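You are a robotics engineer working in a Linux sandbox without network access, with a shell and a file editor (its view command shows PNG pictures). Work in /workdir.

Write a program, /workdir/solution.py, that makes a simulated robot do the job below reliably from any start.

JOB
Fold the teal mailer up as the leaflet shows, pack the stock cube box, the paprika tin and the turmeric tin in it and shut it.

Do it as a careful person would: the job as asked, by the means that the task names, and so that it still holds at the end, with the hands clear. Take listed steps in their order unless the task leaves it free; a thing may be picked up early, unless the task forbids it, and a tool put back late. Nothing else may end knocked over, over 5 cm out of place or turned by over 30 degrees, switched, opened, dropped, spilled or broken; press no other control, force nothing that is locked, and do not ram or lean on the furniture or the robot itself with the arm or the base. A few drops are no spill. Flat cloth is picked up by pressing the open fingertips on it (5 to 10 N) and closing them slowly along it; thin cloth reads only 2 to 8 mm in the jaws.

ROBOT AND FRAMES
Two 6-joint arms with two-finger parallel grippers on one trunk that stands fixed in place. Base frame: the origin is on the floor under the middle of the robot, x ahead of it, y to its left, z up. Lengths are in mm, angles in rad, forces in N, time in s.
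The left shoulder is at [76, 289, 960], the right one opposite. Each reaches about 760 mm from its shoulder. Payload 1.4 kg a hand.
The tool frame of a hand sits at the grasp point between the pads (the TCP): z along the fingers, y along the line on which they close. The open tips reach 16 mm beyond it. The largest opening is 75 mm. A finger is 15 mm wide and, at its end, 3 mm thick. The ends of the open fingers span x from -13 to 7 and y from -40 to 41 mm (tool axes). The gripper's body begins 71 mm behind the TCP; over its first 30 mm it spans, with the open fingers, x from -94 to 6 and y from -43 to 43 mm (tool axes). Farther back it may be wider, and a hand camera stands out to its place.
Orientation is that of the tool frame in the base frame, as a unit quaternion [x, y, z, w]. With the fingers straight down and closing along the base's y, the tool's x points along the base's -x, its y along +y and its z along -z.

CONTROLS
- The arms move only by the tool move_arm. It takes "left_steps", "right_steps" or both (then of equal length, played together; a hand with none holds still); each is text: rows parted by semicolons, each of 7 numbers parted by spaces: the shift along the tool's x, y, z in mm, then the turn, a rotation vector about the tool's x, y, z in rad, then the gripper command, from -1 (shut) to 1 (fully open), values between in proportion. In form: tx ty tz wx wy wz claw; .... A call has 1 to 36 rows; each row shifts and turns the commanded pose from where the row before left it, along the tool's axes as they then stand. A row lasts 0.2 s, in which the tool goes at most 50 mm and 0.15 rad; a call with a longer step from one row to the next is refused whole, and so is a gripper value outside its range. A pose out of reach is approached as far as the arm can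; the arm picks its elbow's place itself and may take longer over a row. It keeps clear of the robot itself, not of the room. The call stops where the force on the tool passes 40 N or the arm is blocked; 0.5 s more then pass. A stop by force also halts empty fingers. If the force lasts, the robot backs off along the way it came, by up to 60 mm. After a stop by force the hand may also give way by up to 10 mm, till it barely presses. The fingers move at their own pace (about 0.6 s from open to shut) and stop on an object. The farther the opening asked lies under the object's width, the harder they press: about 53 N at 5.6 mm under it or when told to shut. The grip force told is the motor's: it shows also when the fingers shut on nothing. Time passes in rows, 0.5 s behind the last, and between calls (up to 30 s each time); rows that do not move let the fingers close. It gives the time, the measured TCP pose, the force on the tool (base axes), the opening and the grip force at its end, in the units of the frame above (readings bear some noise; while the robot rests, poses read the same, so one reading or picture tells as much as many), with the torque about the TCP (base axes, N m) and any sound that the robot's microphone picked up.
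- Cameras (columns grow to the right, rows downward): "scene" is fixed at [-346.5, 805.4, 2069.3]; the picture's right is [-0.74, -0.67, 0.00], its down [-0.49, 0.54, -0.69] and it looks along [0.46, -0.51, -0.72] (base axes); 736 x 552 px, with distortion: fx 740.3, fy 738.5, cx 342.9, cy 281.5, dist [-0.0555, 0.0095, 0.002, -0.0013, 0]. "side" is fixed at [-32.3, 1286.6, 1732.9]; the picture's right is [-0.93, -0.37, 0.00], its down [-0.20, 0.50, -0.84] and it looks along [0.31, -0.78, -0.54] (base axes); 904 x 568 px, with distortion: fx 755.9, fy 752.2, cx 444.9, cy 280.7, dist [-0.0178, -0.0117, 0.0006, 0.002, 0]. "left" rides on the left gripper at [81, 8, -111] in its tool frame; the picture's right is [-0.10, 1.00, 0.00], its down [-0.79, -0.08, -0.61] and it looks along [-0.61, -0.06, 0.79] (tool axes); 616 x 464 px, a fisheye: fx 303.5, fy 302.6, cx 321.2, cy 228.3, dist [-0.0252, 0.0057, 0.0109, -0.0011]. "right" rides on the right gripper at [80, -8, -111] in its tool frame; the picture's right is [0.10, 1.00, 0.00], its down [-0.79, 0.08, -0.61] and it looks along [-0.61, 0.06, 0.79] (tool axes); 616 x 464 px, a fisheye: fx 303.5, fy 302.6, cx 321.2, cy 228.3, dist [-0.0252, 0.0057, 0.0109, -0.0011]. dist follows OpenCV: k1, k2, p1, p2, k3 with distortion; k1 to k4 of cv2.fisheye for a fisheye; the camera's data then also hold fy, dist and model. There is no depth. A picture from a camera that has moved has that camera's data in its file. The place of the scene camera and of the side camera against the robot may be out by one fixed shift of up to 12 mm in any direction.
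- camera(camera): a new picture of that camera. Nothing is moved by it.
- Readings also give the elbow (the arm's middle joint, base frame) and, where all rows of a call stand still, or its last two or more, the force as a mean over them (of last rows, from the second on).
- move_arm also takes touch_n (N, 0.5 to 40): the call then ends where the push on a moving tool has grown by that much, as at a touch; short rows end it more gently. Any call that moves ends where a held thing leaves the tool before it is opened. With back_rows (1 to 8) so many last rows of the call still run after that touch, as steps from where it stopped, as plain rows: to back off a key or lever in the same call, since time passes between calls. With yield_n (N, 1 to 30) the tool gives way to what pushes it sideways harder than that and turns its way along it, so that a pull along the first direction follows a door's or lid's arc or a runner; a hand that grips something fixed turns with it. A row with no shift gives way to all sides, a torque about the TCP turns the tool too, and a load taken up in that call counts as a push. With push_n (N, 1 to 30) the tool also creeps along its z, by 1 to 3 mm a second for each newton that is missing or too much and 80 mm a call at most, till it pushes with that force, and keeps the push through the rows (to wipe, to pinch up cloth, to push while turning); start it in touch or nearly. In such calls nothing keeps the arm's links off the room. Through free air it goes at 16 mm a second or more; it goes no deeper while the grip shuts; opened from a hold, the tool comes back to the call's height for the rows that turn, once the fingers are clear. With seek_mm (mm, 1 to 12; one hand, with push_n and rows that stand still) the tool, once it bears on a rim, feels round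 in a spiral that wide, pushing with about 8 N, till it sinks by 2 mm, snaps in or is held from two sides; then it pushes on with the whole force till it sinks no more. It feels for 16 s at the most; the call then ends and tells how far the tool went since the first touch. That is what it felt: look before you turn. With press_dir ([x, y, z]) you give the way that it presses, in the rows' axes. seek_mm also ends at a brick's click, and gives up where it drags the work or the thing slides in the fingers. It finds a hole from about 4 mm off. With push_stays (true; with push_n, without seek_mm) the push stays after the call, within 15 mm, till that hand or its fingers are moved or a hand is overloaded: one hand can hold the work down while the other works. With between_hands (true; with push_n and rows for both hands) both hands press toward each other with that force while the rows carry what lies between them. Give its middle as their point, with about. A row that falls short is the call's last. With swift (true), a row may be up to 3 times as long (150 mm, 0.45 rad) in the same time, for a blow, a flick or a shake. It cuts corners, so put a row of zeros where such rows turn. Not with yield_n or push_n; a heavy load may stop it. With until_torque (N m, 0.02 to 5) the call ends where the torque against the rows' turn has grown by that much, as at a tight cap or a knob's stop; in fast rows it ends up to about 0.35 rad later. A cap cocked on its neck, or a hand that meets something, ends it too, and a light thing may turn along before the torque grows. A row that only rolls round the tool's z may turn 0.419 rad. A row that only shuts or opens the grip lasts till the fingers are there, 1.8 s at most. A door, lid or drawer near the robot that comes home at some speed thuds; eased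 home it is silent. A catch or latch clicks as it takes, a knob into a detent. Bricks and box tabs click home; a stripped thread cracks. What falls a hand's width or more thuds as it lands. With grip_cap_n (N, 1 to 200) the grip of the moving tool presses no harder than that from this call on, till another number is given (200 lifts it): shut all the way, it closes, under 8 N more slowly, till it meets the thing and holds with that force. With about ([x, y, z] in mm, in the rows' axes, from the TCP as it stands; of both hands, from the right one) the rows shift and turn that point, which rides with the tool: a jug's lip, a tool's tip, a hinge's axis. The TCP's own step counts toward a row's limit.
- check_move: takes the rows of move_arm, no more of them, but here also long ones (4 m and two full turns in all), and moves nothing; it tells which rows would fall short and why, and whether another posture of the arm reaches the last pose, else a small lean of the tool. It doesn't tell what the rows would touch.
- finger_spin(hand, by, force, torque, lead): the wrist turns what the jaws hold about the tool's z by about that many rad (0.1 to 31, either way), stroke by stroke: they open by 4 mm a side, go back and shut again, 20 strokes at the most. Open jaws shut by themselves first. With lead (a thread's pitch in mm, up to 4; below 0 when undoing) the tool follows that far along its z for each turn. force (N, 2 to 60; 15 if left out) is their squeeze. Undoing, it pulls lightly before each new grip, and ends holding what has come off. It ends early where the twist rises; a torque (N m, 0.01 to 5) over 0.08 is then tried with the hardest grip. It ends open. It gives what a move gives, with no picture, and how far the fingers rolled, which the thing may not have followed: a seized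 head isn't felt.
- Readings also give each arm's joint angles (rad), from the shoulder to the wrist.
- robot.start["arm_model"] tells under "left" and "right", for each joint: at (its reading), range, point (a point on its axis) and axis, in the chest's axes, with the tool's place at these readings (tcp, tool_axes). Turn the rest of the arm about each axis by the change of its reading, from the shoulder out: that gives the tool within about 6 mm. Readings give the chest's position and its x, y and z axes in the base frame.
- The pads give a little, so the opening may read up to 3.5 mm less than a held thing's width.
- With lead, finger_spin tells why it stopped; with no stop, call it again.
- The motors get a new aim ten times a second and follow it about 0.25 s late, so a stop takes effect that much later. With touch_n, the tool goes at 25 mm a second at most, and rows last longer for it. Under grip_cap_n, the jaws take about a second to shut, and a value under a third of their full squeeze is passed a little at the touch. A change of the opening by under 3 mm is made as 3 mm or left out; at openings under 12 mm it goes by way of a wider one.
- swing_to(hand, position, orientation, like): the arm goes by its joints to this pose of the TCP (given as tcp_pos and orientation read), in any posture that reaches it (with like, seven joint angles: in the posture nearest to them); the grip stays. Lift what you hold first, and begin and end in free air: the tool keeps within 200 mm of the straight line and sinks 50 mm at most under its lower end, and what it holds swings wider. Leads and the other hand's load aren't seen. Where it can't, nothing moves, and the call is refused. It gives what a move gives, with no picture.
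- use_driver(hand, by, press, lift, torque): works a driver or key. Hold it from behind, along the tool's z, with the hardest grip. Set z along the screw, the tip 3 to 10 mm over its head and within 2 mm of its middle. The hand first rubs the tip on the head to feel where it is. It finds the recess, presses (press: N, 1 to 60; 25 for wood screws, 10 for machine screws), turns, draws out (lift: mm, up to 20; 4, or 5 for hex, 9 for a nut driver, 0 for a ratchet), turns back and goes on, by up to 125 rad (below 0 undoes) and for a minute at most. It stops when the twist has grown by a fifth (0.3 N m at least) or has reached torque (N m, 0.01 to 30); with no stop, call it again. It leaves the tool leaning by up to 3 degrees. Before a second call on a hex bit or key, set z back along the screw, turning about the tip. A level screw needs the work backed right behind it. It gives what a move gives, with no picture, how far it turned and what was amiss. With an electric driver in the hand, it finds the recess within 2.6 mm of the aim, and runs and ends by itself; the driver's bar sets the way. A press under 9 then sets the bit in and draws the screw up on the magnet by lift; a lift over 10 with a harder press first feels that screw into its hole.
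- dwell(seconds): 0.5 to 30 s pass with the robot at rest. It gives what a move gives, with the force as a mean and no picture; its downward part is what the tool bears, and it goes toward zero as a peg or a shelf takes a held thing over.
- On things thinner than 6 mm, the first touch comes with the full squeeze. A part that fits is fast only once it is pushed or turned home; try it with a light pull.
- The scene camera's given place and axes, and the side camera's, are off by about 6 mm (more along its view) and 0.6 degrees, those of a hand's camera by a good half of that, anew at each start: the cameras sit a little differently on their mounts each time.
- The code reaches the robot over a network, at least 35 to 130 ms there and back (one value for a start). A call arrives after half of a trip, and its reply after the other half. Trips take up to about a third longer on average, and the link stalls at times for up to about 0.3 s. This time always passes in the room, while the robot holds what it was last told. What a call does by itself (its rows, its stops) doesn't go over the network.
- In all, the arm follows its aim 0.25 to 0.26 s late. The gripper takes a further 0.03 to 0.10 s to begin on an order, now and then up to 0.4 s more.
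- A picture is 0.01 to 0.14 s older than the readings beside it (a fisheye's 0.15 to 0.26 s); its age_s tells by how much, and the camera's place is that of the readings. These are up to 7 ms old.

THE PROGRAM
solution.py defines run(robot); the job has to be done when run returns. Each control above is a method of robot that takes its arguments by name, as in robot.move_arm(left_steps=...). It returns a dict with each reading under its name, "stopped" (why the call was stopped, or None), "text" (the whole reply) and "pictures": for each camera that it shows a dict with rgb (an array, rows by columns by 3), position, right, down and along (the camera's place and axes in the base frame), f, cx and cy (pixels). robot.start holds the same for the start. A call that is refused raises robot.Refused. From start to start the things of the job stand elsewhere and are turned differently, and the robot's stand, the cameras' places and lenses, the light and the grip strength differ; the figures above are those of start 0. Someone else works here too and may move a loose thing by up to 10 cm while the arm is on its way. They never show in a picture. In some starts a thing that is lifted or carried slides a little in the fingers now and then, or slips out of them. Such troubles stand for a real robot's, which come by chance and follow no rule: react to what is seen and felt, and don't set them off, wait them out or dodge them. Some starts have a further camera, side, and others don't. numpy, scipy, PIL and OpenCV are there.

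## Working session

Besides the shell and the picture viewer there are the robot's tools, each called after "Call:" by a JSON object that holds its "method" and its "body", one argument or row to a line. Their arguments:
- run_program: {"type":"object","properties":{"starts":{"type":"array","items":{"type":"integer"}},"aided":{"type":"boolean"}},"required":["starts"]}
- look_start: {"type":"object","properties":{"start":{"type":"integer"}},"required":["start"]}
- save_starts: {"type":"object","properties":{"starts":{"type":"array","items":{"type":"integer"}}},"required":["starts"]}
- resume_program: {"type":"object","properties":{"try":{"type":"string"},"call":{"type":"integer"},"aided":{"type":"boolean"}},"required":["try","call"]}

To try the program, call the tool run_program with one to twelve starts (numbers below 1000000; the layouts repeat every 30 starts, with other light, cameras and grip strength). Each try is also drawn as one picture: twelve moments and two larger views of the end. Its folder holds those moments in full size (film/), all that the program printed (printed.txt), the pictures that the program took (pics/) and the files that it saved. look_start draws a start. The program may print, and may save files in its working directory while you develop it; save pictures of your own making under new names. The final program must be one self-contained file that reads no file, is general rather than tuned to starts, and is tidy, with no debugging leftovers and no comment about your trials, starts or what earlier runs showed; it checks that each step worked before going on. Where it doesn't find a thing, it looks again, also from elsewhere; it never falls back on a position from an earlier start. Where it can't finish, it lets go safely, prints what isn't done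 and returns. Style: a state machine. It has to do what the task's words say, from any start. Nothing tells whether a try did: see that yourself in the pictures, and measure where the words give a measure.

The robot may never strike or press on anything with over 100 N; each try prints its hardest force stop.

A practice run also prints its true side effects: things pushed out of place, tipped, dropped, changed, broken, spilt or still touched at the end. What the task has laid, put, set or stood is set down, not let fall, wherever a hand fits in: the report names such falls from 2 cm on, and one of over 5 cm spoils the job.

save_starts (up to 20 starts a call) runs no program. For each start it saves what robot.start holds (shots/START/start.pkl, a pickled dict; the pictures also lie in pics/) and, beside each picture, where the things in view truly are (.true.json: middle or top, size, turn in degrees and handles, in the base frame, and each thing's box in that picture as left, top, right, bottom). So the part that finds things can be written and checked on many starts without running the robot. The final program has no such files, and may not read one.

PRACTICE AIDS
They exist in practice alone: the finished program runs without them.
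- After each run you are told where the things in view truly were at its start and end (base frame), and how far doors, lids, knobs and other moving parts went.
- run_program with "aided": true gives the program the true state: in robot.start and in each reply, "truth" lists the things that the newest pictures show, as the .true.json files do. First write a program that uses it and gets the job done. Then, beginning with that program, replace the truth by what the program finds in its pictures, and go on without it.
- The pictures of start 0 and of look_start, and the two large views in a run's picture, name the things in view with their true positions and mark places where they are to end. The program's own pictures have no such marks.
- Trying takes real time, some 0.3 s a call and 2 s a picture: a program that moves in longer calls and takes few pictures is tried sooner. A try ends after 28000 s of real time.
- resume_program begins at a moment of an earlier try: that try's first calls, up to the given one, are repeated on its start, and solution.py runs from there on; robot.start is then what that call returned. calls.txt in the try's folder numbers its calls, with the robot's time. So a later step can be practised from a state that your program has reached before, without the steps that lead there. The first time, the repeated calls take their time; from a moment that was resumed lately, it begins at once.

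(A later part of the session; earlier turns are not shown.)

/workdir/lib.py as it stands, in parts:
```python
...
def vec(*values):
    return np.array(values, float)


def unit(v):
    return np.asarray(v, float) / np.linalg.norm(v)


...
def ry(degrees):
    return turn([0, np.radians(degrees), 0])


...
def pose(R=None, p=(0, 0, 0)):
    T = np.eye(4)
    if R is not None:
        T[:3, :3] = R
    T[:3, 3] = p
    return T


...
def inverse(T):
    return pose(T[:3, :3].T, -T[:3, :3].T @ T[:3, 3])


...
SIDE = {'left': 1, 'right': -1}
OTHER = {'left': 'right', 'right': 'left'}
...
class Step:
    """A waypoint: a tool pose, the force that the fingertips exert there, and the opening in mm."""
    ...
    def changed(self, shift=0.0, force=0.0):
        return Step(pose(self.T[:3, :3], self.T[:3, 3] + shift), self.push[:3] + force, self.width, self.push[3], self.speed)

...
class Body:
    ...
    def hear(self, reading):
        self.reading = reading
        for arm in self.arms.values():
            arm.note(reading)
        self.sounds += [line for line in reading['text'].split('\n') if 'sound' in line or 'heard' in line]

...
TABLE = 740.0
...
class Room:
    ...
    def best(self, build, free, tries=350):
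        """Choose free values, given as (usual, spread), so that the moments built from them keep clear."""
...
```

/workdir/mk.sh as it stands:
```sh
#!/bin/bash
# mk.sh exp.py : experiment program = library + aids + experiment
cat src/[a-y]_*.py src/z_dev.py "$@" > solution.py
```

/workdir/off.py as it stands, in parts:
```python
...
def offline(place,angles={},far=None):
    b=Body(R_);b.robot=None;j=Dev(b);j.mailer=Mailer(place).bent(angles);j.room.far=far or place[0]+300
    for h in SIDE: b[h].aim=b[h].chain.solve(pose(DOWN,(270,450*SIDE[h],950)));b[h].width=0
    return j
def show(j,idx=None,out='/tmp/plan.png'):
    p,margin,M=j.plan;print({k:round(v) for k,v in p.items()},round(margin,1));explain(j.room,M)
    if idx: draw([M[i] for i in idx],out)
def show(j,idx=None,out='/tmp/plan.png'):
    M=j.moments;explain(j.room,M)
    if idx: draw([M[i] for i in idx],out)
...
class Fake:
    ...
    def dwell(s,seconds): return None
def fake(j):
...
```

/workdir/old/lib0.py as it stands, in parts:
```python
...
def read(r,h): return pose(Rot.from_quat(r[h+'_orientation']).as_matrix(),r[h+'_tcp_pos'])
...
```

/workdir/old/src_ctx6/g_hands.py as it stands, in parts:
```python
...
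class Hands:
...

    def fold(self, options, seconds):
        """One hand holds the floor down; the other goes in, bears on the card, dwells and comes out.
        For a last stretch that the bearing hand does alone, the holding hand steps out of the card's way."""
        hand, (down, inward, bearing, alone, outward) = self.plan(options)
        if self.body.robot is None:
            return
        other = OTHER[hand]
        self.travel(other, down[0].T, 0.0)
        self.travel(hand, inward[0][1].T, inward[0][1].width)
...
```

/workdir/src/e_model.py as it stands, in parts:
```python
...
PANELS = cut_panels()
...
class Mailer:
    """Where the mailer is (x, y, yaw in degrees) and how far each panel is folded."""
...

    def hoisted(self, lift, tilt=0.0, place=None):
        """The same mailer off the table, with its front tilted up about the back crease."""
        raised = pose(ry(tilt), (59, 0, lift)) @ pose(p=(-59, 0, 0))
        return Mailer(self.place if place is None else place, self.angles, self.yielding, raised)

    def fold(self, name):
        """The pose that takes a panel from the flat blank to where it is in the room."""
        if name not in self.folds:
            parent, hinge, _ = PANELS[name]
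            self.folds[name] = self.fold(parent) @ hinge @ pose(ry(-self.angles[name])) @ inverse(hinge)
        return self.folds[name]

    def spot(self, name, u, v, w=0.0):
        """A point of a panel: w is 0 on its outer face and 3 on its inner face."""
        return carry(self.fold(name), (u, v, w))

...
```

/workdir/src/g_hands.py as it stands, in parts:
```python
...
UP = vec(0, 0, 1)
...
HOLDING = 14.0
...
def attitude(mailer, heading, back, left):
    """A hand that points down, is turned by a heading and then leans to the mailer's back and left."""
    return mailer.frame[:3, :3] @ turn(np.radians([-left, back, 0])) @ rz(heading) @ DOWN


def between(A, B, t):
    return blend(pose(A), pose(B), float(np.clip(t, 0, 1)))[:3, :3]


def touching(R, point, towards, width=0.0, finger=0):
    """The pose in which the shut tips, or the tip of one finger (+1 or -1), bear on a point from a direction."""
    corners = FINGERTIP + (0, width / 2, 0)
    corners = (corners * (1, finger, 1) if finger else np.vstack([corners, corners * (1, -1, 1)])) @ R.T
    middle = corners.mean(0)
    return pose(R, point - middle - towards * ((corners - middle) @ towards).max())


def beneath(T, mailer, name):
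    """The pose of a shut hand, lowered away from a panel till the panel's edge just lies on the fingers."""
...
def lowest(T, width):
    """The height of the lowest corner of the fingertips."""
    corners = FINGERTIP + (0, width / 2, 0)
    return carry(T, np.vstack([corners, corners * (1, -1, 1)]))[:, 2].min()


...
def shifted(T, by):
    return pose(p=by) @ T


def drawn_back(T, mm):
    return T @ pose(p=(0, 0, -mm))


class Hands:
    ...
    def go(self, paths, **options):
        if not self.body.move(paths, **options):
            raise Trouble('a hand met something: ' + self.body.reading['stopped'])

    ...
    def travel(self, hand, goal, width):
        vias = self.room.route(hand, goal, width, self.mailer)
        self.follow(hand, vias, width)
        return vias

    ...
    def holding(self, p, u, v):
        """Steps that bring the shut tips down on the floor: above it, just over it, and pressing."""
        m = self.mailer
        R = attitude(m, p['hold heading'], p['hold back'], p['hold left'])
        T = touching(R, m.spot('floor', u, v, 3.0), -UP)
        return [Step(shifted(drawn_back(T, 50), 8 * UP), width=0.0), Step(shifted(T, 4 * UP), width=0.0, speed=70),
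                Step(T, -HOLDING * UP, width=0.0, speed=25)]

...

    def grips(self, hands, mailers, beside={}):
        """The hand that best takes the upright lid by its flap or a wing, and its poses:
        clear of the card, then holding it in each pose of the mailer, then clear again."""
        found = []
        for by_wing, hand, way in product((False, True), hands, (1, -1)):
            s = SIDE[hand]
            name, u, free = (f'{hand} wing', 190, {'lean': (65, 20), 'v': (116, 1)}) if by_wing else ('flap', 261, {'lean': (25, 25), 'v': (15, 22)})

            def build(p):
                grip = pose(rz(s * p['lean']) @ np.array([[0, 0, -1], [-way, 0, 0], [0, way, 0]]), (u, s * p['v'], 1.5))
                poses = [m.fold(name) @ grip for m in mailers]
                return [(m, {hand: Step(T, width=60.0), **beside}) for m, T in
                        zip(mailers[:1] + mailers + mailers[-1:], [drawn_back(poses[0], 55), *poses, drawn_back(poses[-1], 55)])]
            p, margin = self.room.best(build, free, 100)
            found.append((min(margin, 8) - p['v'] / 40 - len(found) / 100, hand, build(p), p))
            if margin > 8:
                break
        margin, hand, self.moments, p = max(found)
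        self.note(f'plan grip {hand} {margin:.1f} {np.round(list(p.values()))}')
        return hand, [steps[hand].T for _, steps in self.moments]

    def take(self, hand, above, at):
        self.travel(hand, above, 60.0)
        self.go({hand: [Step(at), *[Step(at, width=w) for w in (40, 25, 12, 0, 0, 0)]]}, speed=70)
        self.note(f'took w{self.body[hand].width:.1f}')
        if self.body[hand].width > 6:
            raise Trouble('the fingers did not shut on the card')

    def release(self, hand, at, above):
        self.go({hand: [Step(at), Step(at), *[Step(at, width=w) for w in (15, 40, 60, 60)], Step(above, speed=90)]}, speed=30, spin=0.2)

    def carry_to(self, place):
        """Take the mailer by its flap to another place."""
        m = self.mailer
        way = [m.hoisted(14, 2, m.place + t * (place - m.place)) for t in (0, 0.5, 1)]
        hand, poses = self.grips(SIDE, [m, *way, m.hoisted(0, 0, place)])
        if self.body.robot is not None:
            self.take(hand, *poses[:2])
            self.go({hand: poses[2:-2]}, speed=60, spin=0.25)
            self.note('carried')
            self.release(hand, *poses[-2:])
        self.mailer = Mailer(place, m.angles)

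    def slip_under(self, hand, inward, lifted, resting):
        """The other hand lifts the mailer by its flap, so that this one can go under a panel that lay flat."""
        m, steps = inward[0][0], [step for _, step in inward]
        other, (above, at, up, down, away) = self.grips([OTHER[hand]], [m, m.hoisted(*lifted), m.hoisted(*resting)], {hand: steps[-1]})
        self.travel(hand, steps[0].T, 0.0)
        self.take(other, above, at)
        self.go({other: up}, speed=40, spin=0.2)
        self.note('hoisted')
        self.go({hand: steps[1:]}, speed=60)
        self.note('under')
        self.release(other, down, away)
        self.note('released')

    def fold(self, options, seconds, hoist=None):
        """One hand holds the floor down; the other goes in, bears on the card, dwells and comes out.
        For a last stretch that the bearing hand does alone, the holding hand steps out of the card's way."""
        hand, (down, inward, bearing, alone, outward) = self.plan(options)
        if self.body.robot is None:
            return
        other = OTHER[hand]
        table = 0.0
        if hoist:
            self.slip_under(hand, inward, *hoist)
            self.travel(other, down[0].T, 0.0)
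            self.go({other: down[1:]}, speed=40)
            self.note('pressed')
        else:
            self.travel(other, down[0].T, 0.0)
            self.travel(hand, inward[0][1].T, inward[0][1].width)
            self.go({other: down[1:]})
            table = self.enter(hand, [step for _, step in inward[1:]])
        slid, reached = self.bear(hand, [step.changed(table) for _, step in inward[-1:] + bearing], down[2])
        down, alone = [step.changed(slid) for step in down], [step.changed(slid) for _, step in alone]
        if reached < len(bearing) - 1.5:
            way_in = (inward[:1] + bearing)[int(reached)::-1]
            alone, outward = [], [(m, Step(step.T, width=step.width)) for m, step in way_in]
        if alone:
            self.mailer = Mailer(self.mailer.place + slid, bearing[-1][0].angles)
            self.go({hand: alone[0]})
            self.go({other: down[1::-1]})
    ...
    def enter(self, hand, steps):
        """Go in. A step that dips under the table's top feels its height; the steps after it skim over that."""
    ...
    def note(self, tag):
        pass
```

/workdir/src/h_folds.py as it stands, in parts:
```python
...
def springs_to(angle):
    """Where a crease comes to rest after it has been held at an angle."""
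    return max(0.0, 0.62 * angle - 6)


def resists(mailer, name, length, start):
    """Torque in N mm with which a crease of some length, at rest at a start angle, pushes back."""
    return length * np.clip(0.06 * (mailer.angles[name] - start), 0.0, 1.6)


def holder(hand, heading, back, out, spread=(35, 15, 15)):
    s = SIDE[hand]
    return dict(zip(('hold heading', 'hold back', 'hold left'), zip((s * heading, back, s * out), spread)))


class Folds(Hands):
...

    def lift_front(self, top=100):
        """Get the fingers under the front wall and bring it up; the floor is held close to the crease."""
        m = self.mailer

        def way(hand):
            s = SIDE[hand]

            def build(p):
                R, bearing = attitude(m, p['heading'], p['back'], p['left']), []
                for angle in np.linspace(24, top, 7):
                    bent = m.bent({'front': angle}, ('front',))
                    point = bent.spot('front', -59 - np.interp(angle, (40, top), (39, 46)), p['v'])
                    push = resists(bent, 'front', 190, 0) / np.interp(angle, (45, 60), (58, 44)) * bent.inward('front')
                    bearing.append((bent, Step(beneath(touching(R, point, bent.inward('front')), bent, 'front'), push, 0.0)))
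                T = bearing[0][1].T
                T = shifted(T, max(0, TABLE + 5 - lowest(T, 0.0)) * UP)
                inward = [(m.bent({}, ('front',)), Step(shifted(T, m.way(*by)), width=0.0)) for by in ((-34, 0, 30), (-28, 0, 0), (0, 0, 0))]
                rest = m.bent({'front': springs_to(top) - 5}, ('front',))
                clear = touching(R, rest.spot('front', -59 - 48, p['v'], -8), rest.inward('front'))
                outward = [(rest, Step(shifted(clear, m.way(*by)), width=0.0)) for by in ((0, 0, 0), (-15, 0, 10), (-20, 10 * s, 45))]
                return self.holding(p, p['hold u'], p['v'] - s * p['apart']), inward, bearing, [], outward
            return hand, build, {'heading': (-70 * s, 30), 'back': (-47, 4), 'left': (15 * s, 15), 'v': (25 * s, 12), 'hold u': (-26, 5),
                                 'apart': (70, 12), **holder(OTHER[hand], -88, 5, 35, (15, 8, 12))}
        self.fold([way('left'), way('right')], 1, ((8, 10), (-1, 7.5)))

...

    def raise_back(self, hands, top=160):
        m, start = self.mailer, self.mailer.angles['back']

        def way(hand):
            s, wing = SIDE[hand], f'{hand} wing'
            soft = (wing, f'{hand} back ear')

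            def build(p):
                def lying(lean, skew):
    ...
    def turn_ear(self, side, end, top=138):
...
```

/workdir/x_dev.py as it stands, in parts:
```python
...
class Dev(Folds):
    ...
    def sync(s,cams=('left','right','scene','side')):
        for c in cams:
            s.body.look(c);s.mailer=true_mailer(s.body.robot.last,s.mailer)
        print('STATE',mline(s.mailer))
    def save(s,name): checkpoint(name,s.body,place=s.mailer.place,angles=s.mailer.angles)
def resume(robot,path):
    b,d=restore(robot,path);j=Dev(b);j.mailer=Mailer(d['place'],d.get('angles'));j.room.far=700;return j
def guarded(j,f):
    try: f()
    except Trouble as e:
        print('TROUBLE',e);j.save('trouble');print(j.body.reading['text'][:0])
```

```bash
cd /workdir; python3 - <<'E'
s=open('src/e_model.py').read()
a=s.index("    def hoisted(");b=s.index("    def fold(")
s=s[:a]+'''    def hoisted(self, lift, place):
        return Mailer(place, self.angles, self.yielding, pose(p=(0, 0, lift)))

    def tipped(self, name, angle, bend):
        """The same mailer tipped up about a crease of its floor, which is bent by some angle."""
        hinge = PANELS[name][1]
        return Mailer(self.place, {**self.angles, name: bend}, (), hinge @ pose(ry(angle)) @ inverse(hinge))

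'''+s[b:]
open('src/e_model.py','w').write(s)
s=open('src/g_hands.py').read()
a=s.index("    def slip_under(");b=s.index("    def fold(")
s=s[:a]+s[b:]
s=s.replace("def fold(self, options, seconds, hoist=None):","def fold(self, options, seconds):")
a=s.index("        table = 0.0\n        if hoist:");b=s.index("        slid, reached =")
s=s[:a]+'''        self.travel(other, down[0].T, 0.0)
        self.travel(hand, inward[0][1].T, inward[0][1].width)
        self.go({other: down[1:]})
        table = self.enter(hand, [step for _, step in inward[1:]])
'''+s[b:]
s=s.replace("[m.hoisted(14, 2, m.place + t * (place - m.place)) for t in (0, 0.5, 1)]","[m.hoisted(8, m.place + t * (place - m.place)) for t in (0, 0.5, 1)]").replace("m.hoisted(0, 0, place)","m.hoisted(0, place)")
s=s.replace("def grips(self, hands, mailers, beside={}):","def grips(self, hands, mailers, beside=None):").replace("**beside})","**(beside or {})})")
open('src/g_hands.py','w').write(s)
s=open('src/h_folds.py').read()
a=s.index("    def lift_front(");b=s.index("    def raise_back(")
s=s[:a]+'''    def kink(self, hands, name, top):
        """Give a flat wall a set: one hand pins it to the table, the other tips the mailer up by its lid."""
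        m, found, rest = self.mailer, [], springs_to(top)
        tipped = [m.tipped(name, angle, angle) for angle in (*np.linspace(0, top, 4), (top + rest) / 2, rest)]
        level = m.bent({name: rest})
        for hand in hands:
            s = SIDE[hand]

            def build(p):
                u, v = (-75, s * p['along']) if name == 'front' else (-p['along'], s * 114)
                T = touching(attitude(m, s * p['heading'], p['back'], s * p['out']), m.spot('floor', u, v, 3.0), -UP)
                down = [Step(shifted(drawn_back(T, 50), 8 * UP), width=0.0), Step(shifted(T, 4 * UP), width=0.0, speed=70),
                        Step(T, -HOLDING * UP, width=0.0, speed=25)]
                return [(mailer, {hand: down[k]}) for mailer, k in ((m, 0), (tipped[-1], 0), (level, 0), (m, 1), (tipped[2], 2), (tipped[3], 2))]
            p, margin = self.room.best(build, {'along': (50, 15) if name == 'front' else (15, 10), 'heading': (-70, 35),
                                               'back': (-15, 12), 'out': (42, 10)})
            found.append((margin, hand, build(p), p))
        margin, hand, moments, p = max(found)
        self.note(f'plan pin {hand} {margin:.1f} {np.round(list(p.values()))}')
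        clear, near, pin = (moments[k][1][hand] for k in (0, 3, 4))
        other, (above, *held, down, away) = self.grips([OTHER[hand]], tipped + [level], {hand: pin})
        self.travel(hand, clear.T, 0.0)
        self.take(other, above, held[0])
        self.go({hand: [near, pin]})
        for T in held[1:4]:
            self.go({other: T, hand: pin}, speed=80, spin=0.35)
            self.note(f'tipped F{self.body[hand].force}')
        self.body.hear(self.body.robot.dwell(seconds=5))
        self.note('held')
        self.go({other: held[4:], hand: pin}, speed=80, spin=0.35)
        self.go({hand: [near, clear]})
        self.note('free')
        self.go({other: down}, speed=80, spin=0.35)
        self.release(other, down, away)
        self.mailer = level

    def press_front(self, top=158):
        """Get the fingers under the front wall and bend it far over, so that it stays upright."""
        m, start = self.mailer, self.mailer.angles['front']

        def way(hand):
            s = SIDE[hand]

            def build(p):
                first = attitude(m, p['heading'], p['back'], p['left'])
                last = attitude(m, p['heading'], p['end back'], p['end left'])

                def placed(angle, off=0.0):
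                    bent = m.bent({'front': angle}, ('front',) * bool(angle < 70))
                    reach, normal = np.interp(angle, (35, 70, 110, top), (39, 46, 46, 50)), bent.inward('front')
                    T = touching(between(first, last, (angle - 55) / 60), bent.spot('front', -59 - reach, p['v']), normal)
                    T = shifted(beneath(T, bent, 'front') if angle < 70 else T, -off * normal)
                    push = resists(bent, 'front', 190, start - 5) / 48 * normal
                    push = push * np.interp(angle, (120, top), (1, 0.3)) - np.interp(angle, (120, 140, top), (0, 7, 14)) * UP
                    return bent, Step(shifted(T, max(0, TABLE + 4 - lowest(T, 0.0)) * UP), (off == 0) * push, 0.0)
                bent, near = placed(start, 12)
                ahead = np.interp(start, (30, 60), (22, 0))
                inward = [(bent, Step(shifted(near.T, m.way(*by)), width=0.0)) for by in ((-15 - ahead, 0, 35), (-6 - ahead, 0, 2), (-6, 0, 0))]
                bearing = [placed(angle) for angle in np.linspace(start, top, int((top - start) / 15) + 2)]
                rest = springs_to(top)
                outward = [(bent, step.changed(force=-0.7 * step.push[:3])) for bent, step in bearing[-2::-1] if bent.angles['front'] > rest]
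                bent, clear = placed(rest, 14)
                outward += [(bent, clear), (bent, Step(shifted(clear.T, m.way(-12, 10 * s, 40)), width=0.0))]
                return self.holding(p, p['hold u'], p['v'] - s * p['apart']), inward, bearing, [], outward
            return hand, build, {'heading': (-80 * s, 25), 'back': (-47, 4), 'left': (15 * s, 12), 'end back': (-33, 10),
                                 'end left': (35 * s, 12), 'v': (12 * s, 15), 'hold u': (12, 4), 'apart': (65, 15),
                                 **holder(OTHER[hand], -85, -10, 36, (15, 8, 12))}
        self.fold([way('left'), way('right')], 8)

'''+s[b:]
open('src/h_folds.py','w').write(s)
E
cat src/[a-y]_*.py > lib.py; cat > /tmp/t.py <<'E'
exec(open('off.py').read())
A={'back':90,'left wing':19,'left back ear':-31,'right back ear':-32}
j=fake(offline((457,85,0),A,700));j.kink(SIDE,'front',48);show(j,[4])
j.press_front();show(j)
E
python3 /tmp/t.py
```

```text
   plan pin left 8.5 [  80. -105.  -16.   46.]
   plan grip right 0.8 [49. 35.]
   7 l:card=2
   8 l:card=2
   plan left 4.2 heading=-67 back=-45 left=19 end back=-32 end left=38 v=2 hold u=14 apart=84 hold heading=87 hold back=-10 hold left=-35
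   9 r:card=4
   11 r:card=5
   12 r:card=5
   13 r:card=5
   15 r:card=4
```

View /tmp/plan.png

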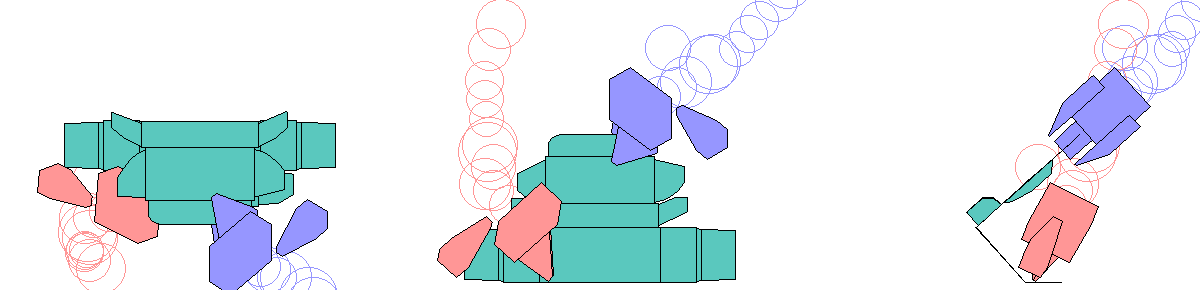

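```bash
cd /workdir; python3 - <<'E'
s=open('src/h_folds.py').read()
s=s.replace("level = m.bent({name: rest})","level = m.bent({name: rest}, (name,))").replace("self.mailer = level","self.mailer = level.bent({})")
open('src/h_folds.py','w').write(s)
E
cat > e.py <<'E'
def run(robot):
    j=resume(robot,'063_start11/ck_moved.pkl')
    def f():
        j.kink(SIDE,'front',48);j.sync();j.save('kink')
        j.press_front();j.sync();j.save('front')
    guarded(j,f)
E
./mk.sh x_dev.py e.py
```

```text
(no output)
```

Call:
{"method": "resume_program", "body": {
  "try": "063_start11",
  "call": 152,
  "aided": true
}}

```text
start 11: the program ran to its end; ended at 342 s after 40 calls; force stops 0; side effects: none; picture: runs/064_start11/film.png
truly, at the start (base frame, mm): teal mailer middle [364.0, 84.0, 741.0], turned -96.0 degrees; stock cube box middle [683.0, -249.0, 762.0], turned -71.0 degrees; teal mailer inside top [368.0, 84.0, 743.0], turned -96.0 degrees; paprika tin middle [603.0, -277.0, 762.0], turned -71.0 degrees; turmeric tin middle [523.0, -305.0, 762.0], turned -71.0 degrees; teal mailer front wall middle [277.0, 93.0, 741.0], turned to 0.0 degrees (shut 90.0, open 0.0); teal mailer right front ear middle [265.0, -27.0, 741.0], turned to -0.0 degrees (shut 90.0, open 0.0); teal mailer right outer wall middle [351.0, -43.0, 741.0], turned to -0.0 degrees (shut 90.0, open 0.0); teal mailer right wall top middle [347.0, -75.0, 741.0], turned to 0.0 degrees (shut 90.0, open 0.0); teal mailer right inner wall middle [344.0, -107.0, 741.0], turned to 0.0 degrees (shut 90.0, open 0.0); teal mailer left front ear middle [290.0, 214.0, 741.0], turned to -0.0 degrees (shut 90.0, open 0.0); teal mailer back wall middle [452.0, 75.0, 741.0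], turned to -0.0 degrees (shut 90.0, open 0.0); teal mailer right back ear middle [437.0, -45.0, 741.0], turned to 0.0 degrees (shut 90.0, open 0.0); teal mailer left outer wall middle [377.0, 211.0, 741.0], turned to -0.0 degrees (shut 90.0, open 0.0); teal mailer left wall top middle [381.0, 243.0, 741.0], turned to 0.0 degrees (shut 90.0, open 0.0); teal mailer left back ear middle [463.0, 195.0, 741.0], turned to 0.0 degrees (shut 90.0, open 0.0)
truly, at the end (base frame, mm): teal mailer middle [516.0, 92.0, 741.0], turned -112.0 degrees; stock cube box middle [683.0, -249.0, 762.0], turned -71.0 degrees; teal mailer inside top [519.0, 91.0, 743.0], turned -112.0 degrees; paprika tin middle [603.0, -277.0, 762.0], turned -71.0 degrees; turmeric tin middle [523.0, -305.0, 762.0], turned -71.0 degrees; teal mailer right outer wall middle [467.0, -25.0, 742.0], turned to 0.0 degrees (shut 90.0, open 0.0); teal mailer right back ear middle [539.0, -44.0, 769.0], turned to -32.5 degrees (shut 90.0, open 0.0); teal mailer right lid wing middle [531.0, -31.0, 858.0], turned to 0.1 degrees (shut 90.0, open 0.0); teal mailer right wall top middle [455.0, -55.0, 742.0], turned to 0.0 degrees (shut 90.0, open 0.0); teal mailer right inner wall middle [442.0, -85.0, 742.0], turned to -0.0 degrees (shut 90.0, open 0.0); teal mailer front wall middle [444.0, 122.0, 763.0], turned to 48.2 degrees (shut 90.0, open 0.0); teal mailer right front ear middle [398.0, 10.0, 762.0], turned to -1.3 degrees (shut 90.0, open 0.0); teal mailer back wall middle [571.0, 70.0, 771.0], turned to 88.8 degrees (shut 90.0, open 0.0); teal mailer lid middle [572.0, 69.0, 857.0], turned to 0.5 degrees (shut 90.0, open 0.0); teal mailer left front ear middle [491.0, 234.0, 762.0], turned to 0.6 degrees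 (shut 90.0, open 0.0); teal mailer tuck flap middle [572.0, 69.0, 940.0], turned to 0.8 degrees (shut 90.0, open 0.0)
truly, parts that move: teal mailer front wall turns from 90 (shut) to 0 (open) degrees: 0 at the start, 0 to 84.9 on the way, 48.2 at the end; teal mailer right front ear turns from 90 (shut) to 0 (open) degrees: -0 at the start, -4.6 to 0.3 on the way, -1.3 at the end; teal mailer right outer wall turns from 90 (shut) to 0 (open) degrees: -0 at the start, -0 to 4.9 on the way, 0 at the end; teal mailer right wall top turns from 90 (shut) to 0 (open) degrees: 0 at the start, 0 to 0 on the way, 0 at the end; teal mailer right inner wall turns from 90 (shut) to 0 (open) degrees: 0 at the start, 0 to 0 on the way, -0 at the end; teal mailer left front ear turns from 90 (shut) to 0 (open) degrees: -0 at the start, -0 to 0.7 on the way, 0.6 at the end; teal mailer back wall turns from 90 (shut) to 0 (open) degrees: -0 at the start, -0 to 94.5 on the way, 88.8 at the end; teal mailer right back ear turns from 90 (shut) to 0 (open) degrees: 0 at the start, -32.6 to 0 on the way, -32.5 at the end
  plan pin left 1.4 [78 -15 -22 52] M(457,86,0) F=5 B=92 wL=19 
  plan grip right 0.6 [43 28] 
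  took w2.3 M(457,85,742,0,t1) B=90 eLB=-31 
  tipped F[-2.1 3.7 17.5] M(455,85,757,0,t15) F=15 B=93 oL=2 
  tipped F[-1.6 2.3 17.1] M(447,82,771,-2,t30) F=29 B=94 
  tipped F[-1 2.6 15.7] M(436,83,785,-2,t47) F=47 B=92 
  held 
  free M(450,82,765,-2,t23) F=22 
STATE (458.9,82.7,-0.4) F=22 B=90 lid=1 flap=1 eLF=1 eLB=-31 eRB=-33 oL=1 wL=19
CHECKPOINT kink call 168
  plan left 5.2 heading=-66 back=-46 left=21 end back=-32 end left=36 v=2 hold u=16 apart=91 hold heading=92 hold back=-11 hold left=-34 M(459,83,0) B=90 
  1.0 lag[8 -2 2] P[0 0 1] H13 s0 M(460,83,-1) F=21 eRB=-33 
  1.7 lag[6 -5 1] P[2 0 4] H16 s5 M(468,85,-2) F=26 
  2.6 lag[0 -9 -3] P[5 -1 5] H13 s9 M(476,85,747,-4,t3) F=39 oR=3 
  3.6 lag[-1 -8 -1] P[6 -2 4] H17 s10 M(477,86,748,-5,t4) F=52 oR=4 
  4.6 lag[1 -11 2] P[7 -3 2] H13 s11 M(483,87,750,-7,t5) F=55 eRF=-2 oR=5 
  5.6 lag[2 -10 5] P[7 -4 1] H16 s11 M(486,88,748,-9,t4) F=66 eRF=-3 oR=4 
  6.6 lag[6 -3 5] P[7 -4 -1] H14 s12 M(487,88,749,-9,t4) F=77 eRF=-5 eRB=-32 
  7.4 lag[6 -2 5] P[8 -4 -1] H14 s14 M(497,91,747,-14,t3) F=80 B=89 eRF=-4 oR=3 
  8.3 lag[8 -4 8] P[8 -4 -4] H13 s17 M(507,92,742,-19) F=81 
  9.3 lag[12 -3 14] P[7 -4 -8] H15 s17 M(509,92,-20) F=84 
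  10.3 lag[19 -5 24] P[7 -4 -11] H15 s17 F=85 
  11.0 lag[24 -4 19] P[6 -3 -12] H14 s17 M(510,92,-20) F=84 
  held M(511,92,-20) 
STATE (515.1,92.9,-22.2) F=48 B=89 flap=1 eLF=1 eRF=-1 eLB=-31 eRB=-32 wL=19
CHECKPOINT front call 192
```

```bash
cd /workdir; python3 - <<'E'
s=open('src/h_folds.py').read()
s=s.replace("def press_front(self, top=158):","def press_front(self, top):")
s=s.replace("        m, start = self.mailer, self.mailer.angles['front']\n\n        def way(hand):","        m, start, low = self.mailer, self.mailer.angles['front'], top < 110\n\n        def way(hand):")
s=s.replace("push = push * np.interp(angle, (120, top), (1, 0.3)) - np.interp(angle, (120, 140, top), (0, 7, 14)) * UP","push = push * np.interp(angle, (120, 158), (1, 0.3)) - np.interp(angle, (120, 140, 158), (0, 7, 14)) * UP")
s=s.replace("(35, 70, 110, top), (39, 46, 46, 50)","(35, 70, 110, 158), (39, 47, 48, 50)")
a=s.index("            return hand, build, {'heading': (-80 * s, 25)");b=s.index("    def raise_back(")
s=s[:a]+'''            return hand, build, {'heading': (-70 * s, 25), 'back': (-47, 4), 'left': (25 * s, 12), 'end back': (-35, 10),
                                 'end left': (42 * s, 10), 'v': (0, 20), 'hold u': (-22 if low else 14, 4), 'apart': (25, 9),
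                                 **holder(OTHER[hand], -88, -5, 48, (15, 8, 8))}
        self.fold([way('left'), way('right')], 1 if low else 8)

'''+s[b:]
open('src/h_folds.py','w').write(s)
E
cat src/[a-y]_*.py > lib.py; cat > /tmp/t.py <<'E'
exec(open('off.py').read())
A={'back':90,'left wing':19,'left back ear':-31,'right back ear':-32}
for pl in ((459,83,0),(480,20,0)):
  j=offline(pl,{**A,'front':22},700);j.press_front(100);show(j)
  j=offline(pl,{**A,'front':52},700);j.press_front(158);show(j,[9])
E
python3 /tmp/t.py
```

```text
   plan right 5.0 heading=76 back=-44 left=-23 end back=-34 end left=-50 v=34 hold u=-17 apart=36 hold heading=-72 hold back=-3 hold left=41
   0 l:card=6
   1 l:card=6
   2 l:card=6
   3 l:card=6
   4 l:card=6
   5 l:card=6
   6 l:card=6
   7 l:card=7
   8 l:card=5
   9 l:card=5
   10 l:card=5
   11 l:card=7
   12 l:card=6
   13 l:card=6
   14 l:card=6
   plan left 0.4 heading=-77 back=-50 left=24 end back=-40 end left=40 v=-14 hold u=17 apart=28 hold heading=76 hold back=-12 hold left=-44
   0 r:card=7
   1 r:card=1
   2 r:card=1
   3 r:card=1
   4 r:card=1
   5 r:card=1
   6 r:card=1
   7 r:card=1
   8 r:card=0
   9 r:card=1
   10 r:card=1
   11 l:table=7 r:card=1
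   12 r:card=1
   13 r:card=1
   14 r:card=0
   15 r:card=1
   16 r:card=1
   17 r:card=7
   plan left 4.0 heading=-61 back=-45 left=14 end back=-30 end left=37 v=-27 hold u=-18 apart=32 hold heading=73 hold back=-2 hold left=-41
   7 r:card=7
   8 r:card=4
   9 r:card=4
   10 r:card=4
   11 r:card=7
   plan right 1.8 heading=93 back=-47 left=-22 end back=-41 end left=-40 v=28 hold u=14 apart=38 hold heading=-91 hold back=-10 hold left=40
   0 l:card=5
   1 l:card=4
   2 l:card=4
   3 l:card=4
   4 l:card=4
   5 l:card=4
   6 l:card=4
   7 l:card=4
   8 l:card=2
   9 l:card=4
   10 l:card=2
   11 l:card=2
   12 l:card=2
   13 l:card=4
   14 l:card=2
   15 l:card=4
   16 l:card=4
   17 l:card=5
```

```bash
cd /workdir; cat > e.py <<'E'
def run(robot):
    j=resume(robot,'064_start11/ck_kink.pkl')
    def f():
        j.press_front(100);j.sync();j.save('lift')
        j.press_front(158);j.sync();j.save('front')
    guarded(j,f)
E
./mk.sh x_dev.py e.py
```

```text
(no output)
```

Call:
{"method": "resume_program", "body": {
  "try": "064_start11",
  "call": 168,
  "aided": true
}}

```text
start 11: the program ran to its end; ended at 387 s after 50 calls; force stops 0; side effects: none; picture: runs/065_start11/film.png
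truly, at the start (base frame, mm): teal mailer middle [364.0, 84.0, 741.0], turned -96.0 degrees; stock cube box middle [683.0, -249.0, 762.0], turned -71.0 degrees; teal mailer inside top [368.0, 84.0, 743.0], turned -96.0 degrees; paprika tin middle [603.0, -277.0, 762.0], turned -71.0 degrees; turmeric tin middle [523.0, -305.0, 762.0], turned -71.0 degrees; teal mailer front wall middle [277.0, 93.0, 741.0], turned to 0.0 degrees (shut 90.0, open 0.0); teal mailer right front ear middle [265.0, -27.0, 741.0], turned to -0.0 degrees (shut 90.0, open 0.0); teal mailer right outer wall middle [351.0, -43.0, 741.0], turned to -0.0 degrees (shut 90.0, open 0.0); teal mailer right wall top middle [347.0, -75.0, 741.0], turned to 0.0 degrees (shut 90.0, open 0.0); teal mailer right inner wall middle [344.0, -107.0, 741.0], turned to 0.0 degrees (shut 90.0, open 0.0); teal mailer left front ear middle [290.0, 214.0, 741.0], turned to -0.0 degrees (shut 90.0, open 0.0); teal mailer back wall middle [452.0, 75.0, 741.0], turned to -0.0 degrees (shut 90.0, open 0.0); teal mailer right back ear middle [437.0, -45.0, 741.0], turned to 0.0 degrees (shut 90.0, open 0.0); teal mailer left outer wall middle [377.0, 211.0, 741.0], turned to -0.0 degrees (shut 90.0, open 0.0); teal mailer left wall top middle [381.0, 243.0, 741.0], turned to 0.0 degrees (shut 90.0, open 0.0); teal mailer left back ear middle [463.0, 195.0, 741.0], turned to 0.0 degrees (shut 90.0, open 0.0)
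truly, at the end (base frame, mm): teal mailer middle [500.0, 84.0, 741.0], turned -90.0 degrees; stock cube box middle [683.0, -249.0, 762.0], turned -71.0 degrees; teal mailer inside top [504.0, 84.0, 743.0], turned -90.0 degrees; paprika tin middle [603.0, -277.0, 762.0], turned -71.0 degrees; turmeric tin middle [523.0, -305.0, 762.0], turned -71.0 degrees; teal mailer right outer wall middle [501.0, -44.0, 742.0], turned to 0.4 degrees (shut 90.0, open 0.0); teal mailer right back ear middle [575.0, -33.0, 769.0], turned to -32.4 degrees (shut 90.0, open 0.0); teal mailer right wall top middle [501.0, -76.0, 742.0], turned to -0.1 degrees (shut 90.0, open 0.0); teal mailer right lid wing middle [563.0, -24.0, 858.0], turned to 0.1 degrees (shut 90.0, open 0.0); teal mailer right front ear middle [435.0, -37.0, 769.0], turned to -12.5 degrees (shut 90.0, open 0.0); teal mailer front wall middle [440.0, 83.0, 770.0], turned to 86.9 degrees (shut 90.0, open 0.0); teal mailer right inner wall middle [501.0, -108.0, 742.0], turned to -0.0 degrees (shut 90.0, open 0.0); teal mailer back wall middle [560.0, 84.0, 771.0], turned to 88.1 degrees (shut 90.0, open 0.0); teal mailer lid middle [563.0, 84.0, 857.0], turned to 0.5 degrees (shut 90.0, open 0.0); teal mailer left front ear middle [433.0, 204.0, 769.0], turned to -12.5 degrees (shut 90.0, open 0.0); teal mailer tuck flap middle [564.0, 84.0, 940.0], turned to 0.7 degrees (shut 90.0, open 0.0)
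truly, parts that move: teal mailer front wall turns from 90 (shut) to 0 (open) degrees: 0 at the start, 0 to 146.9 on the way, 86.9 at the end; teal mailer right front ear turns from 90 (shut) to 0 (open) degrees: -0 at the start, -30 to 0.3 on the way, -12.5 at the end; teal mailer right outer wall turns from 90 (shut) to 0 (open) degrees: -0 at the start, -0 to 0.7 on the way, 0.4 at the end; teal mailer right wall top turns from 90 (shut) to 0 (open) degrees: 0 at the start, -0.1 to 0 on the way, -0.1 at the end; teal mailer right inner wall turns from 90 (shut) to 0 (open) degrees: 0 at the start, 0 to 0 on the way, -0 at the end; teal mailer left front ear turns from 90 (shut) to 0 (open) degrees: -0 at the start, -30 to 0.7 on the way, -12.5 at the end; teal mailer back wall turns from 90 (shut) to 0 (open) degrees: -0 at the start, -0 to 93.9 on the way, 88.1 at the end; teal mailer right back ear turns from 90 (shut) to 0 (open) degrees: 0 at the start, -32.5 to 0 on the way, -32.4 at the end
  plan right 4.3 heading=73 back=-44 left=-20 end back=-30 end left=-41 v=25 hold u=-18 apart=39 hold heading=-74 hold back=-2 hold left=41 M(459,83,0) F=22 B=90 eLB=-31 wL=19 
  1.0 lag[7 1 0] P[0 0 1] H15 s1 M(460,83,0) F=23 
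  1.7 lag[9 1 -1] P[3 0 3] H17 s1 F=24 
  1.9 lag[10 1 -2] P[4 0 3] H15 s4 M(462,83,0) F=26 
  2.1 lag[7 2 -5] P[5 0 6] H16 s5 M(463,82,0) F=34 
  3.1 lag[-12 4 -10] P[8 1 5] H14 s7 M(469,81,2) F=64 
  4.1 lag[-4 5 1] P[6 1 2] H16 s7 M(469,80,3) F=66 
  5.1 lag[2 6 7] P[6 1 1] H13 s8 M(471,80,4) F=70 
  6.1 lag[6 6 8] P[6 2 1] H14 s9 M(472,79,4) F=79 
  6.9 lag[5 6 7] P[7 2 0] H14 s10 M(475,79,6) F=90 
  7.0 lag[0 4 0] P[8 3 1] H14 s11 F=97 
  held F=48 
STATE (474.4,78.4,5.6) F=36 B=90 lid=1 flap=1 eLF=1 eLB=-31 eRB=-33 wL=19
CHECKPOINT lift call 190
  plan left 2.8 heading=-77 back=-47 left=17 end back=-29 end left=46 v=-26 hold u=14 apart=37 hold heading=91 hold back=-5 hold left=-42 F=36 
  1.0 lag[-3 0 0] P[1 0 1] H15 s1 F=37 eRB=-32 
  2.0 lag[-8 -1 -7] P[3 0 3] H16 s1 F=58 
  3.0 lag[-6 -3 -5] P[4 0 2] H16 s1 M(476,79,5) F=71 
  4.0 lag[-2 -3 -1] P[4 0 1] H16 s1 M(477,80,5) F=78 
  5.0 lag[2 -1 1] P[4 -1 0] H14 s1 M(478,80,5) F=89 
  6.0 lag[4 -1 3] P[5 -1 -1] H15 s3 M(480,81,4) F=99 
  7.0 lag[5 -1 3] P[5 -1 -2] H15 s3 M(480,82,4) F=114 
  8.0 lag[3 0 4] P[4 -1 -6] H15 s3 F=133 
  9.0 lag[7 1 1] P[3 -1 -10] H15 s3 F=141 eLF=-12 eRF=-12 
  9.9 lag[23 14 3] P[3 0 -15] H14 s6 M(487,81,3) F=147 B=89 eLF=-30 eRF=-30 
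  10.0 lag[27 13 5] P[6 1 -15] H15 s8 M(489,82,3) F=146 eLF=-28 eRF=-28 
  10.0 lag[24 11 5] P[7 2 -14] H14 s12 M(498,83,1) B=88 eLF=-27 eRF=-27 
  10.0 lag[24 10 5] P[7 3 -14] H16 s12 eLF=-28 eRF=-28 
  10.0 lag[23 11 4] P[7 3 -14] H17 s12 F=147 
  10.0 lag[23 11 4] P[7 3 -14] H13 s12 
  10.0 lag[23 11 5] P[7 3 -15] H15 s12 
  held M(499,83,1) 
STATE (499.6,83.6,0.6) F=87 B=88 flap=1 eLF=-12 eRF=-12 eLB=-31 eRB=-32 oL=1 wL=19
CHECKPOINT front call 218
```

```bash
cd /workdir; python3 - <<'E'
s=open('src/h_folds.py').read()
s=s.replace("push = push * np.interp(angle, (120, 158), (1, 0.3)) - np.interp(angle, (120, 140, 158), (0, 7, 14)) * UP",
"push = np.interp(angle, (125, 140, 155), (np.linalg.norm(push), 11, 17)) * unit(normal - np.interp(angle, (100, 135), (0, 0.4)) * UP)")
open('src/h_folds.py','w').write(s)
E
cat src/[a-y]_*.py > lib.py; cat > /tmp/t.py <<'E'
exec(open('off.py').read())
A={'back':88,'front':87,'left wing':19,'left back ear':-31,'right back ear':-32,'left front ear':-12,'right front ear':-12}
import sys
for pl in eval(sys.argv[1]):
  print(pl);j=offline(pl,A,700)
  for side,end in product(('left','right'),('front','back')): j.turn_ear(side,end)
E
python3 /tmp/t.py "((400,85,0),(430,0,0))" > /tmp/a.txt & python3 /tmp/t.py "((430,85,0),(400,170,0))" > /tmp/b.txt; wait; cat /tmp/a.txt /tmp/b.txt
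```

```text
(400, 85, 0)
   plan left 7.4 lean=44 skew=24 roll=30 end lean=35 end skew=14 height=24 hold u=5 apart=32 hold heading=97 hold back=-8 hold left=-17
   plan left 4.8 lean=50 skew=3 roll=16 end lean=49 end skew=-40 height=23 hold u=-7 apart=34 hold heading=69 hold back=-9 hold left=-17
   plan right 7.7 lean=47 skew=21 roll=36 end lean=40 end skew=1 height=26 hold u=14 apart=14 hold heading=-84 hold back=-16 hold left=11
   plan right 6.3 lean=45 skew=8 roll=4 end lean=53 end skew=-46 height=25 hold u=5 apart=25 hold heading=-97 hold back=-10 hold left=18
(430, 0, 0)
   plan left 7.0 lean=57 skew=30 roll=10 end lean=48 end skew=26 height=25 hold u=11 apart=37 hold heading=88 hold back=-14 hold left=-12
   plan left 4.7 lean=47 skew=1 roll=4 end lean=60 end skew=-33 height=24 hold u=-10 apart=33 hold heading=56 hold back=-14 hold left=-19
   plan right 8.9 lean=48 skew=30 roll=29 end lean=36 end skew=13 height=25 hold u=5 apart=31 hold heading=-94 hold back=-11 hold left=23
   plan right 4.8 lean=47 skew=4 roll=10 end lean=53 end skew=-35 height=23 hold u=8 apart=37 hold heading=-94 hold back=-12 hold left=25
(430, 85, 0)
   plan left 7.7 lean=47 skew=26 roll=28 end lean=41 end skew=15 height=24 hold u=4 apart=33 hold heading=89 hold back=-9 hold left=-21
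   plan left 0.1 lean=51 skew=-12 roll=11 end lean=53 end skew=-35 height=22 hold u=-6 apart=39 hold heading=43 hold back=-20 hold left=-17
   plan right 7.9 lean=45 skew=32 roll=27 end lean=45 end skew=3 height=25 hold u=7 apart=21 hold heading=-89 hold back=-13 hold left=8
   plan right 5.8 lean=47 skew=5 roll=7 end lean=53 end skew=-41 height=25 hold u=8 apart=26 hold heading=-98 hold back=-10 hold left=11
(400, 170, 0)
   plan left 7.5 lean=45 skew=23 roll=34 end lean=37 end skew=14 height=24 hold u=7 apart=30 hold heading=92 hold back=-9 hold left=-19
   plan left 2.1 lean=48 skew=-4 roll=1 end lean=62 end skew=-27 height=22 hold u=-11 apart=40 hold heading=80 hold back=-4 hold left=-12
   plan right 8.3 lean=42 skew=28 roll=30 end lean=40 end skew=7 height=22 hold u=8 apart=34 hold heading=-92 hold back=-13 hold left=4
   plan right 5.9 lean=53 skew=5 roll=16 end lean=50 end skew=-33 height=27 hold u=11 apart=24 hold heading=-86 hold back=-16 hold left=11
```

```bash
cd /workdir; cat > e.py <<'E'
def run(robot):
    j=resume(robot,'065_start11/ck_front.pkl')
    def f():
        j.carry_to(vec(430,50,0));j.sync();j.save('moved')
        n=j.note
        for side,end in product(('left','right'),('back','front')):
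            j.turn_ear(side,end,145);j.sync(['left','right','side']);j.note=lambda t:n(t) if t[:4] in('plan','held') else None
        j.rest('left');j.rest('right');j.sync();j.save('ears')
    guarded(j,f)
E
./mk.sh x_dev.py e.py
```

```text
(no output)
```

Call:
{"method": "resume_program", "body": {
  "try": "065_start11",
  "call": 218,
  "aided": true
}}

```text
start 11: the program ran to its end; ended at 557 s after 92 calls; force stops 0; side effects: none; picture: runs/066_start11/film.png
truly, at the start (base frame, mm): teal mailer middle [364.0, 84.0, 741.0], turned -96.0 degrees; stock cube box middle [683.0, -249.0, 762.0], turned -71.0 degrees; teal mailer inside top [368.0, 84.0, 743.0], turned -96.0 degrees; paprika tin middle [603.0, -277.0, 762.0], turned -71.0 degrees; turmeric tin middle [523.0, -305.0, 762.0], turned -71.0 degrees; teal mailer front wall middle [277.0, 93.0, 741.0], turned to 0.0 degrees (shut 90.0, open 0.0); teal mailer right front ear middle [265.0, -27.0, 741.0], turned to -0.0 degrees (shut 90.0, open 0.0); teal mailer right outer wall middle [351.0, -43.0, 741.0], turned to -0.0 degrees (shut 90.0, open 0.0); teal mailer right wall top middle [347.0, -75.0, 741.0], turned to 0.0 degrees (shut 90.0, open 0.0); teal mailer right inner wall middle [344.0, -107.0, 741.0], turned to 0.0 degrees (shut 90.0, open 0.0); teal mailer left front ear middle [290.0, 214.0, 741.0], turned to -0.0 degrees (shut 90.0, open 0.0); teal mailer back wall middle [452.0, 75.0, 741.0], turned to -0.0 degrees (shut 90.0, open 0.0); teal mailer right back ear middle [437.0, -45.0, 741.0], turned to 0.0 degrees (shut 90.0, open 0.0); teal mailer left outer wall middle [377.0, 211.0, 741.0], turned to -0.0 degrees (shut 90.0, open 0.0); teal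 mailer left wall top middle [381.0, 243.0, 741.0], turned to 0.0 degrees (shut 90.0, open 0.0); teal mailer left back ear middle [463.0, 195.0, 741.0], turned to 0.0 degrees (shut 90.0, open 0.0)
truly, at the end (base frame, mm): teal mailer middle [440.0, 49.0, 741.0], turned -91.0 degrees; stock cube box middle [683.0, -249.0, 762.0], turned -71.0 degrees; teal mailer inside top [444.0, 49.0, 743.0], turned -91.0 degrees; paprika tin middle [603.0, -277.0, 762.0], turned -71.0 degrees; turmeric tin middle [523.0, -305.0, 762.0], turned -71.0 degrees; teal mailer right front ear middle [401.0, -50.0, 773.0], turned to 79.5 degrees (shut 90.0, open 0.0); teal mailer right inner wall middle [437.0, -142.0, 742.0], turned to -0.1 degrees (shut 90.0, open 0.0); teal mailer left front ear middle [404.0, 147.0, 773.0], turned to 85.5 degrees (shut 90.0, open 0.0); teal mailer left inner wall middle [442.0, 241.0, 742.0], turned to -0.2 degrees (shut 90.0, open 0.0); teal mailer right wall top middle [438.0, -111.0, 742.0], turned to -0.1 degrees (shut 90.0, open 0.0); teal mailer left wall top middle [442.0, 209.0, 742.0], turned to -0.2 degrees (shut 90.0, open 0.0); teal mailer left lid wing middle [506.0, 156.0, 858.0], turned to 19.5 degrees (shut 90.0, open 0.0); teal mailer right outer wall middle [438.0, -78.0, 742.0], turned to 0.2 degrees (shut 90.0, open 0.0); teal mailer right lid wing middle [510.0, -60.0, 857.0], turned to 0.1 degrees (shut 90.0, open 0.0); teal mailer left outer wall middle [441.0, 177.0, 742.0], turned to 0.3 degrees (shut 90.0, open 0.0); teal mailer right back ear middle [475.0, -49.0, 772.0], turned to 83.0 degrees (shut 90.0, open 0.0)
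truly, parts that move: teal mailer front wall turns from 90 (shut) to 0 (open) degrees: 0 at the start, 0 to 146.9 on the way, 81.5 at the end; teal mailer right front ear turns from 90 (shut) to 0 (open) degrees: -0 at the start, -30 to 135.9 on the way, 79.5 at the end; teal mailer right outer wall turns from 90 (shut) to 0 (open) degrees: -0 at the start, -0 to 0.7 on the way, 0.2 at the end; teal mailer right wall top turns from 90 (shut) to 0 (open) degrees: 0 at the start, -0.1 to 0 on the way, -0.1 at the end; teal mailer right inner wall turns from 90 (shut) to 0 (open) degrees: 0 at the start, -0.1 to 0 on the way, -0.1 at the end; teal mailer left front ear turns from 90 (shut) to 0 (open) degrees: -0 at the start, -30 to 145.9 on the way, 85.5 at the end; teal mailer back wall turns from 90 (shut) to 0 (open) degrees: -0 at the start, -0 to 90.5 on the way, 83.4 at the end; teal mailer right back ear turns from 90 (shut) to 0 (open) degrees: 0 at the start, -32.5 to 141.7 on the way, 83 at the end
  plan grip right 5.9 [79 82] M(500,84,0) F=87 B=88 eLF=-12 eRF=-12 eRB=-32 
  took w2.1 M(501,84,0) B=87 
  carried M(437,48,745,-1,t3) B=86 eLB=-31 wL=19 
STATE (438.8,49.0,-1.0) F=87 B=88 flap=1 eLF=-12 eRF=-12 eLB=-31 eRB=-32 wL=19
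CHECKPOINT moved call 226
  plan left -0.1 lean=52 skew=-19 roll=21 end lean=47 end skew=-45 height=25 hold u=-9 apart=45 hold heading=63 hold back=-12 hold left=-19 M(439,49,-1) B=88 
  1.0 lag[-4 -1 -5] P[-1 0 0] H17 s1 B=80 eLB=-17 
  2.0 lag[4 1 -1] P[-3 0 -1] H14 s2 B=82 eLB=4 
  3.0 lag[7 4 7] P[-2 0 -1] H14 s1 B=84 eLB=18 
  4.0 lag[3 2 2] P[-1 0 0] H16 s1 eLB=29 
  5.0 lag[-1 -2 -1] P[-1 0 1] H15 s1 eLB=43 
  6.0 lag[0 1 -0] P[-1 -1 0] H16 s0 B=86 eLB=69 
  7.0 lag[3 4 -0] P[0 -1 0] H15 s1 eLB=92 
  8.0 lag[2 1 -1] P[1 -1 0] H14 s0 eLB=110 
  9.0 lag[1 1 0] P[1 -1 0] H16 s0 eLB=130 
  10.0 lag[0 -1 2] P[1 0 0] H15 s0 eLB=152 
  held 
STATE (438.5,49.0,-0.9) F=87 B=86 flap=1 eLF=-12 eRF=-12 eLB=89 eRB=-32 wL=19
  plan left 5.7 lean=50 skew=26 roll=21 end lean=45 end skew=20 height=23 hold u=10 apart=42 hold heading=93 hold back=-12 hold left=-25 eLB=89 
  held F=83 eLF=146 
STATE (438.9,49.5,-0.6) F=83 B=86 flap=1 eLF=86 eRF=-12 eLB=89 eRB=-32 wL=19
  plan right 4.0 lean=49 skew=4 roll=16 end lean=50 end skew=-38 height=23 hold u=8 apart=34 hold heading=-87 hold back=-13 hold left=23 eLF=86 
  held M(440,49,-1) B=83 eRB=142 
STATE (440.0,49.3,-0.7) F=83 B=83 flap=1 eLF=86 eRF=-12 eLB=89 eRB=83 wL=20
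  plan right 6.7 lean=47 skew=37 roll=25 end lean=43 end skew=19 height=25 hold u=2 apart=29 hold heading=-81 hold back=-9 hold left=14 eRB=83 wL=20 
  held F=82 eRF=136 
STATE (439.9,49.3,-0.7) F=82 B=83 flap=1 eLF=86 eRF=80 eLB=89 eRB=83 wL=20
STATE (440.0,49.3,-0.7) F=82 B=83 flap=1 eLF=86 eRF=80 eLB=89 eRB=83 wL=20
CHECKPOINT ears call 310
```

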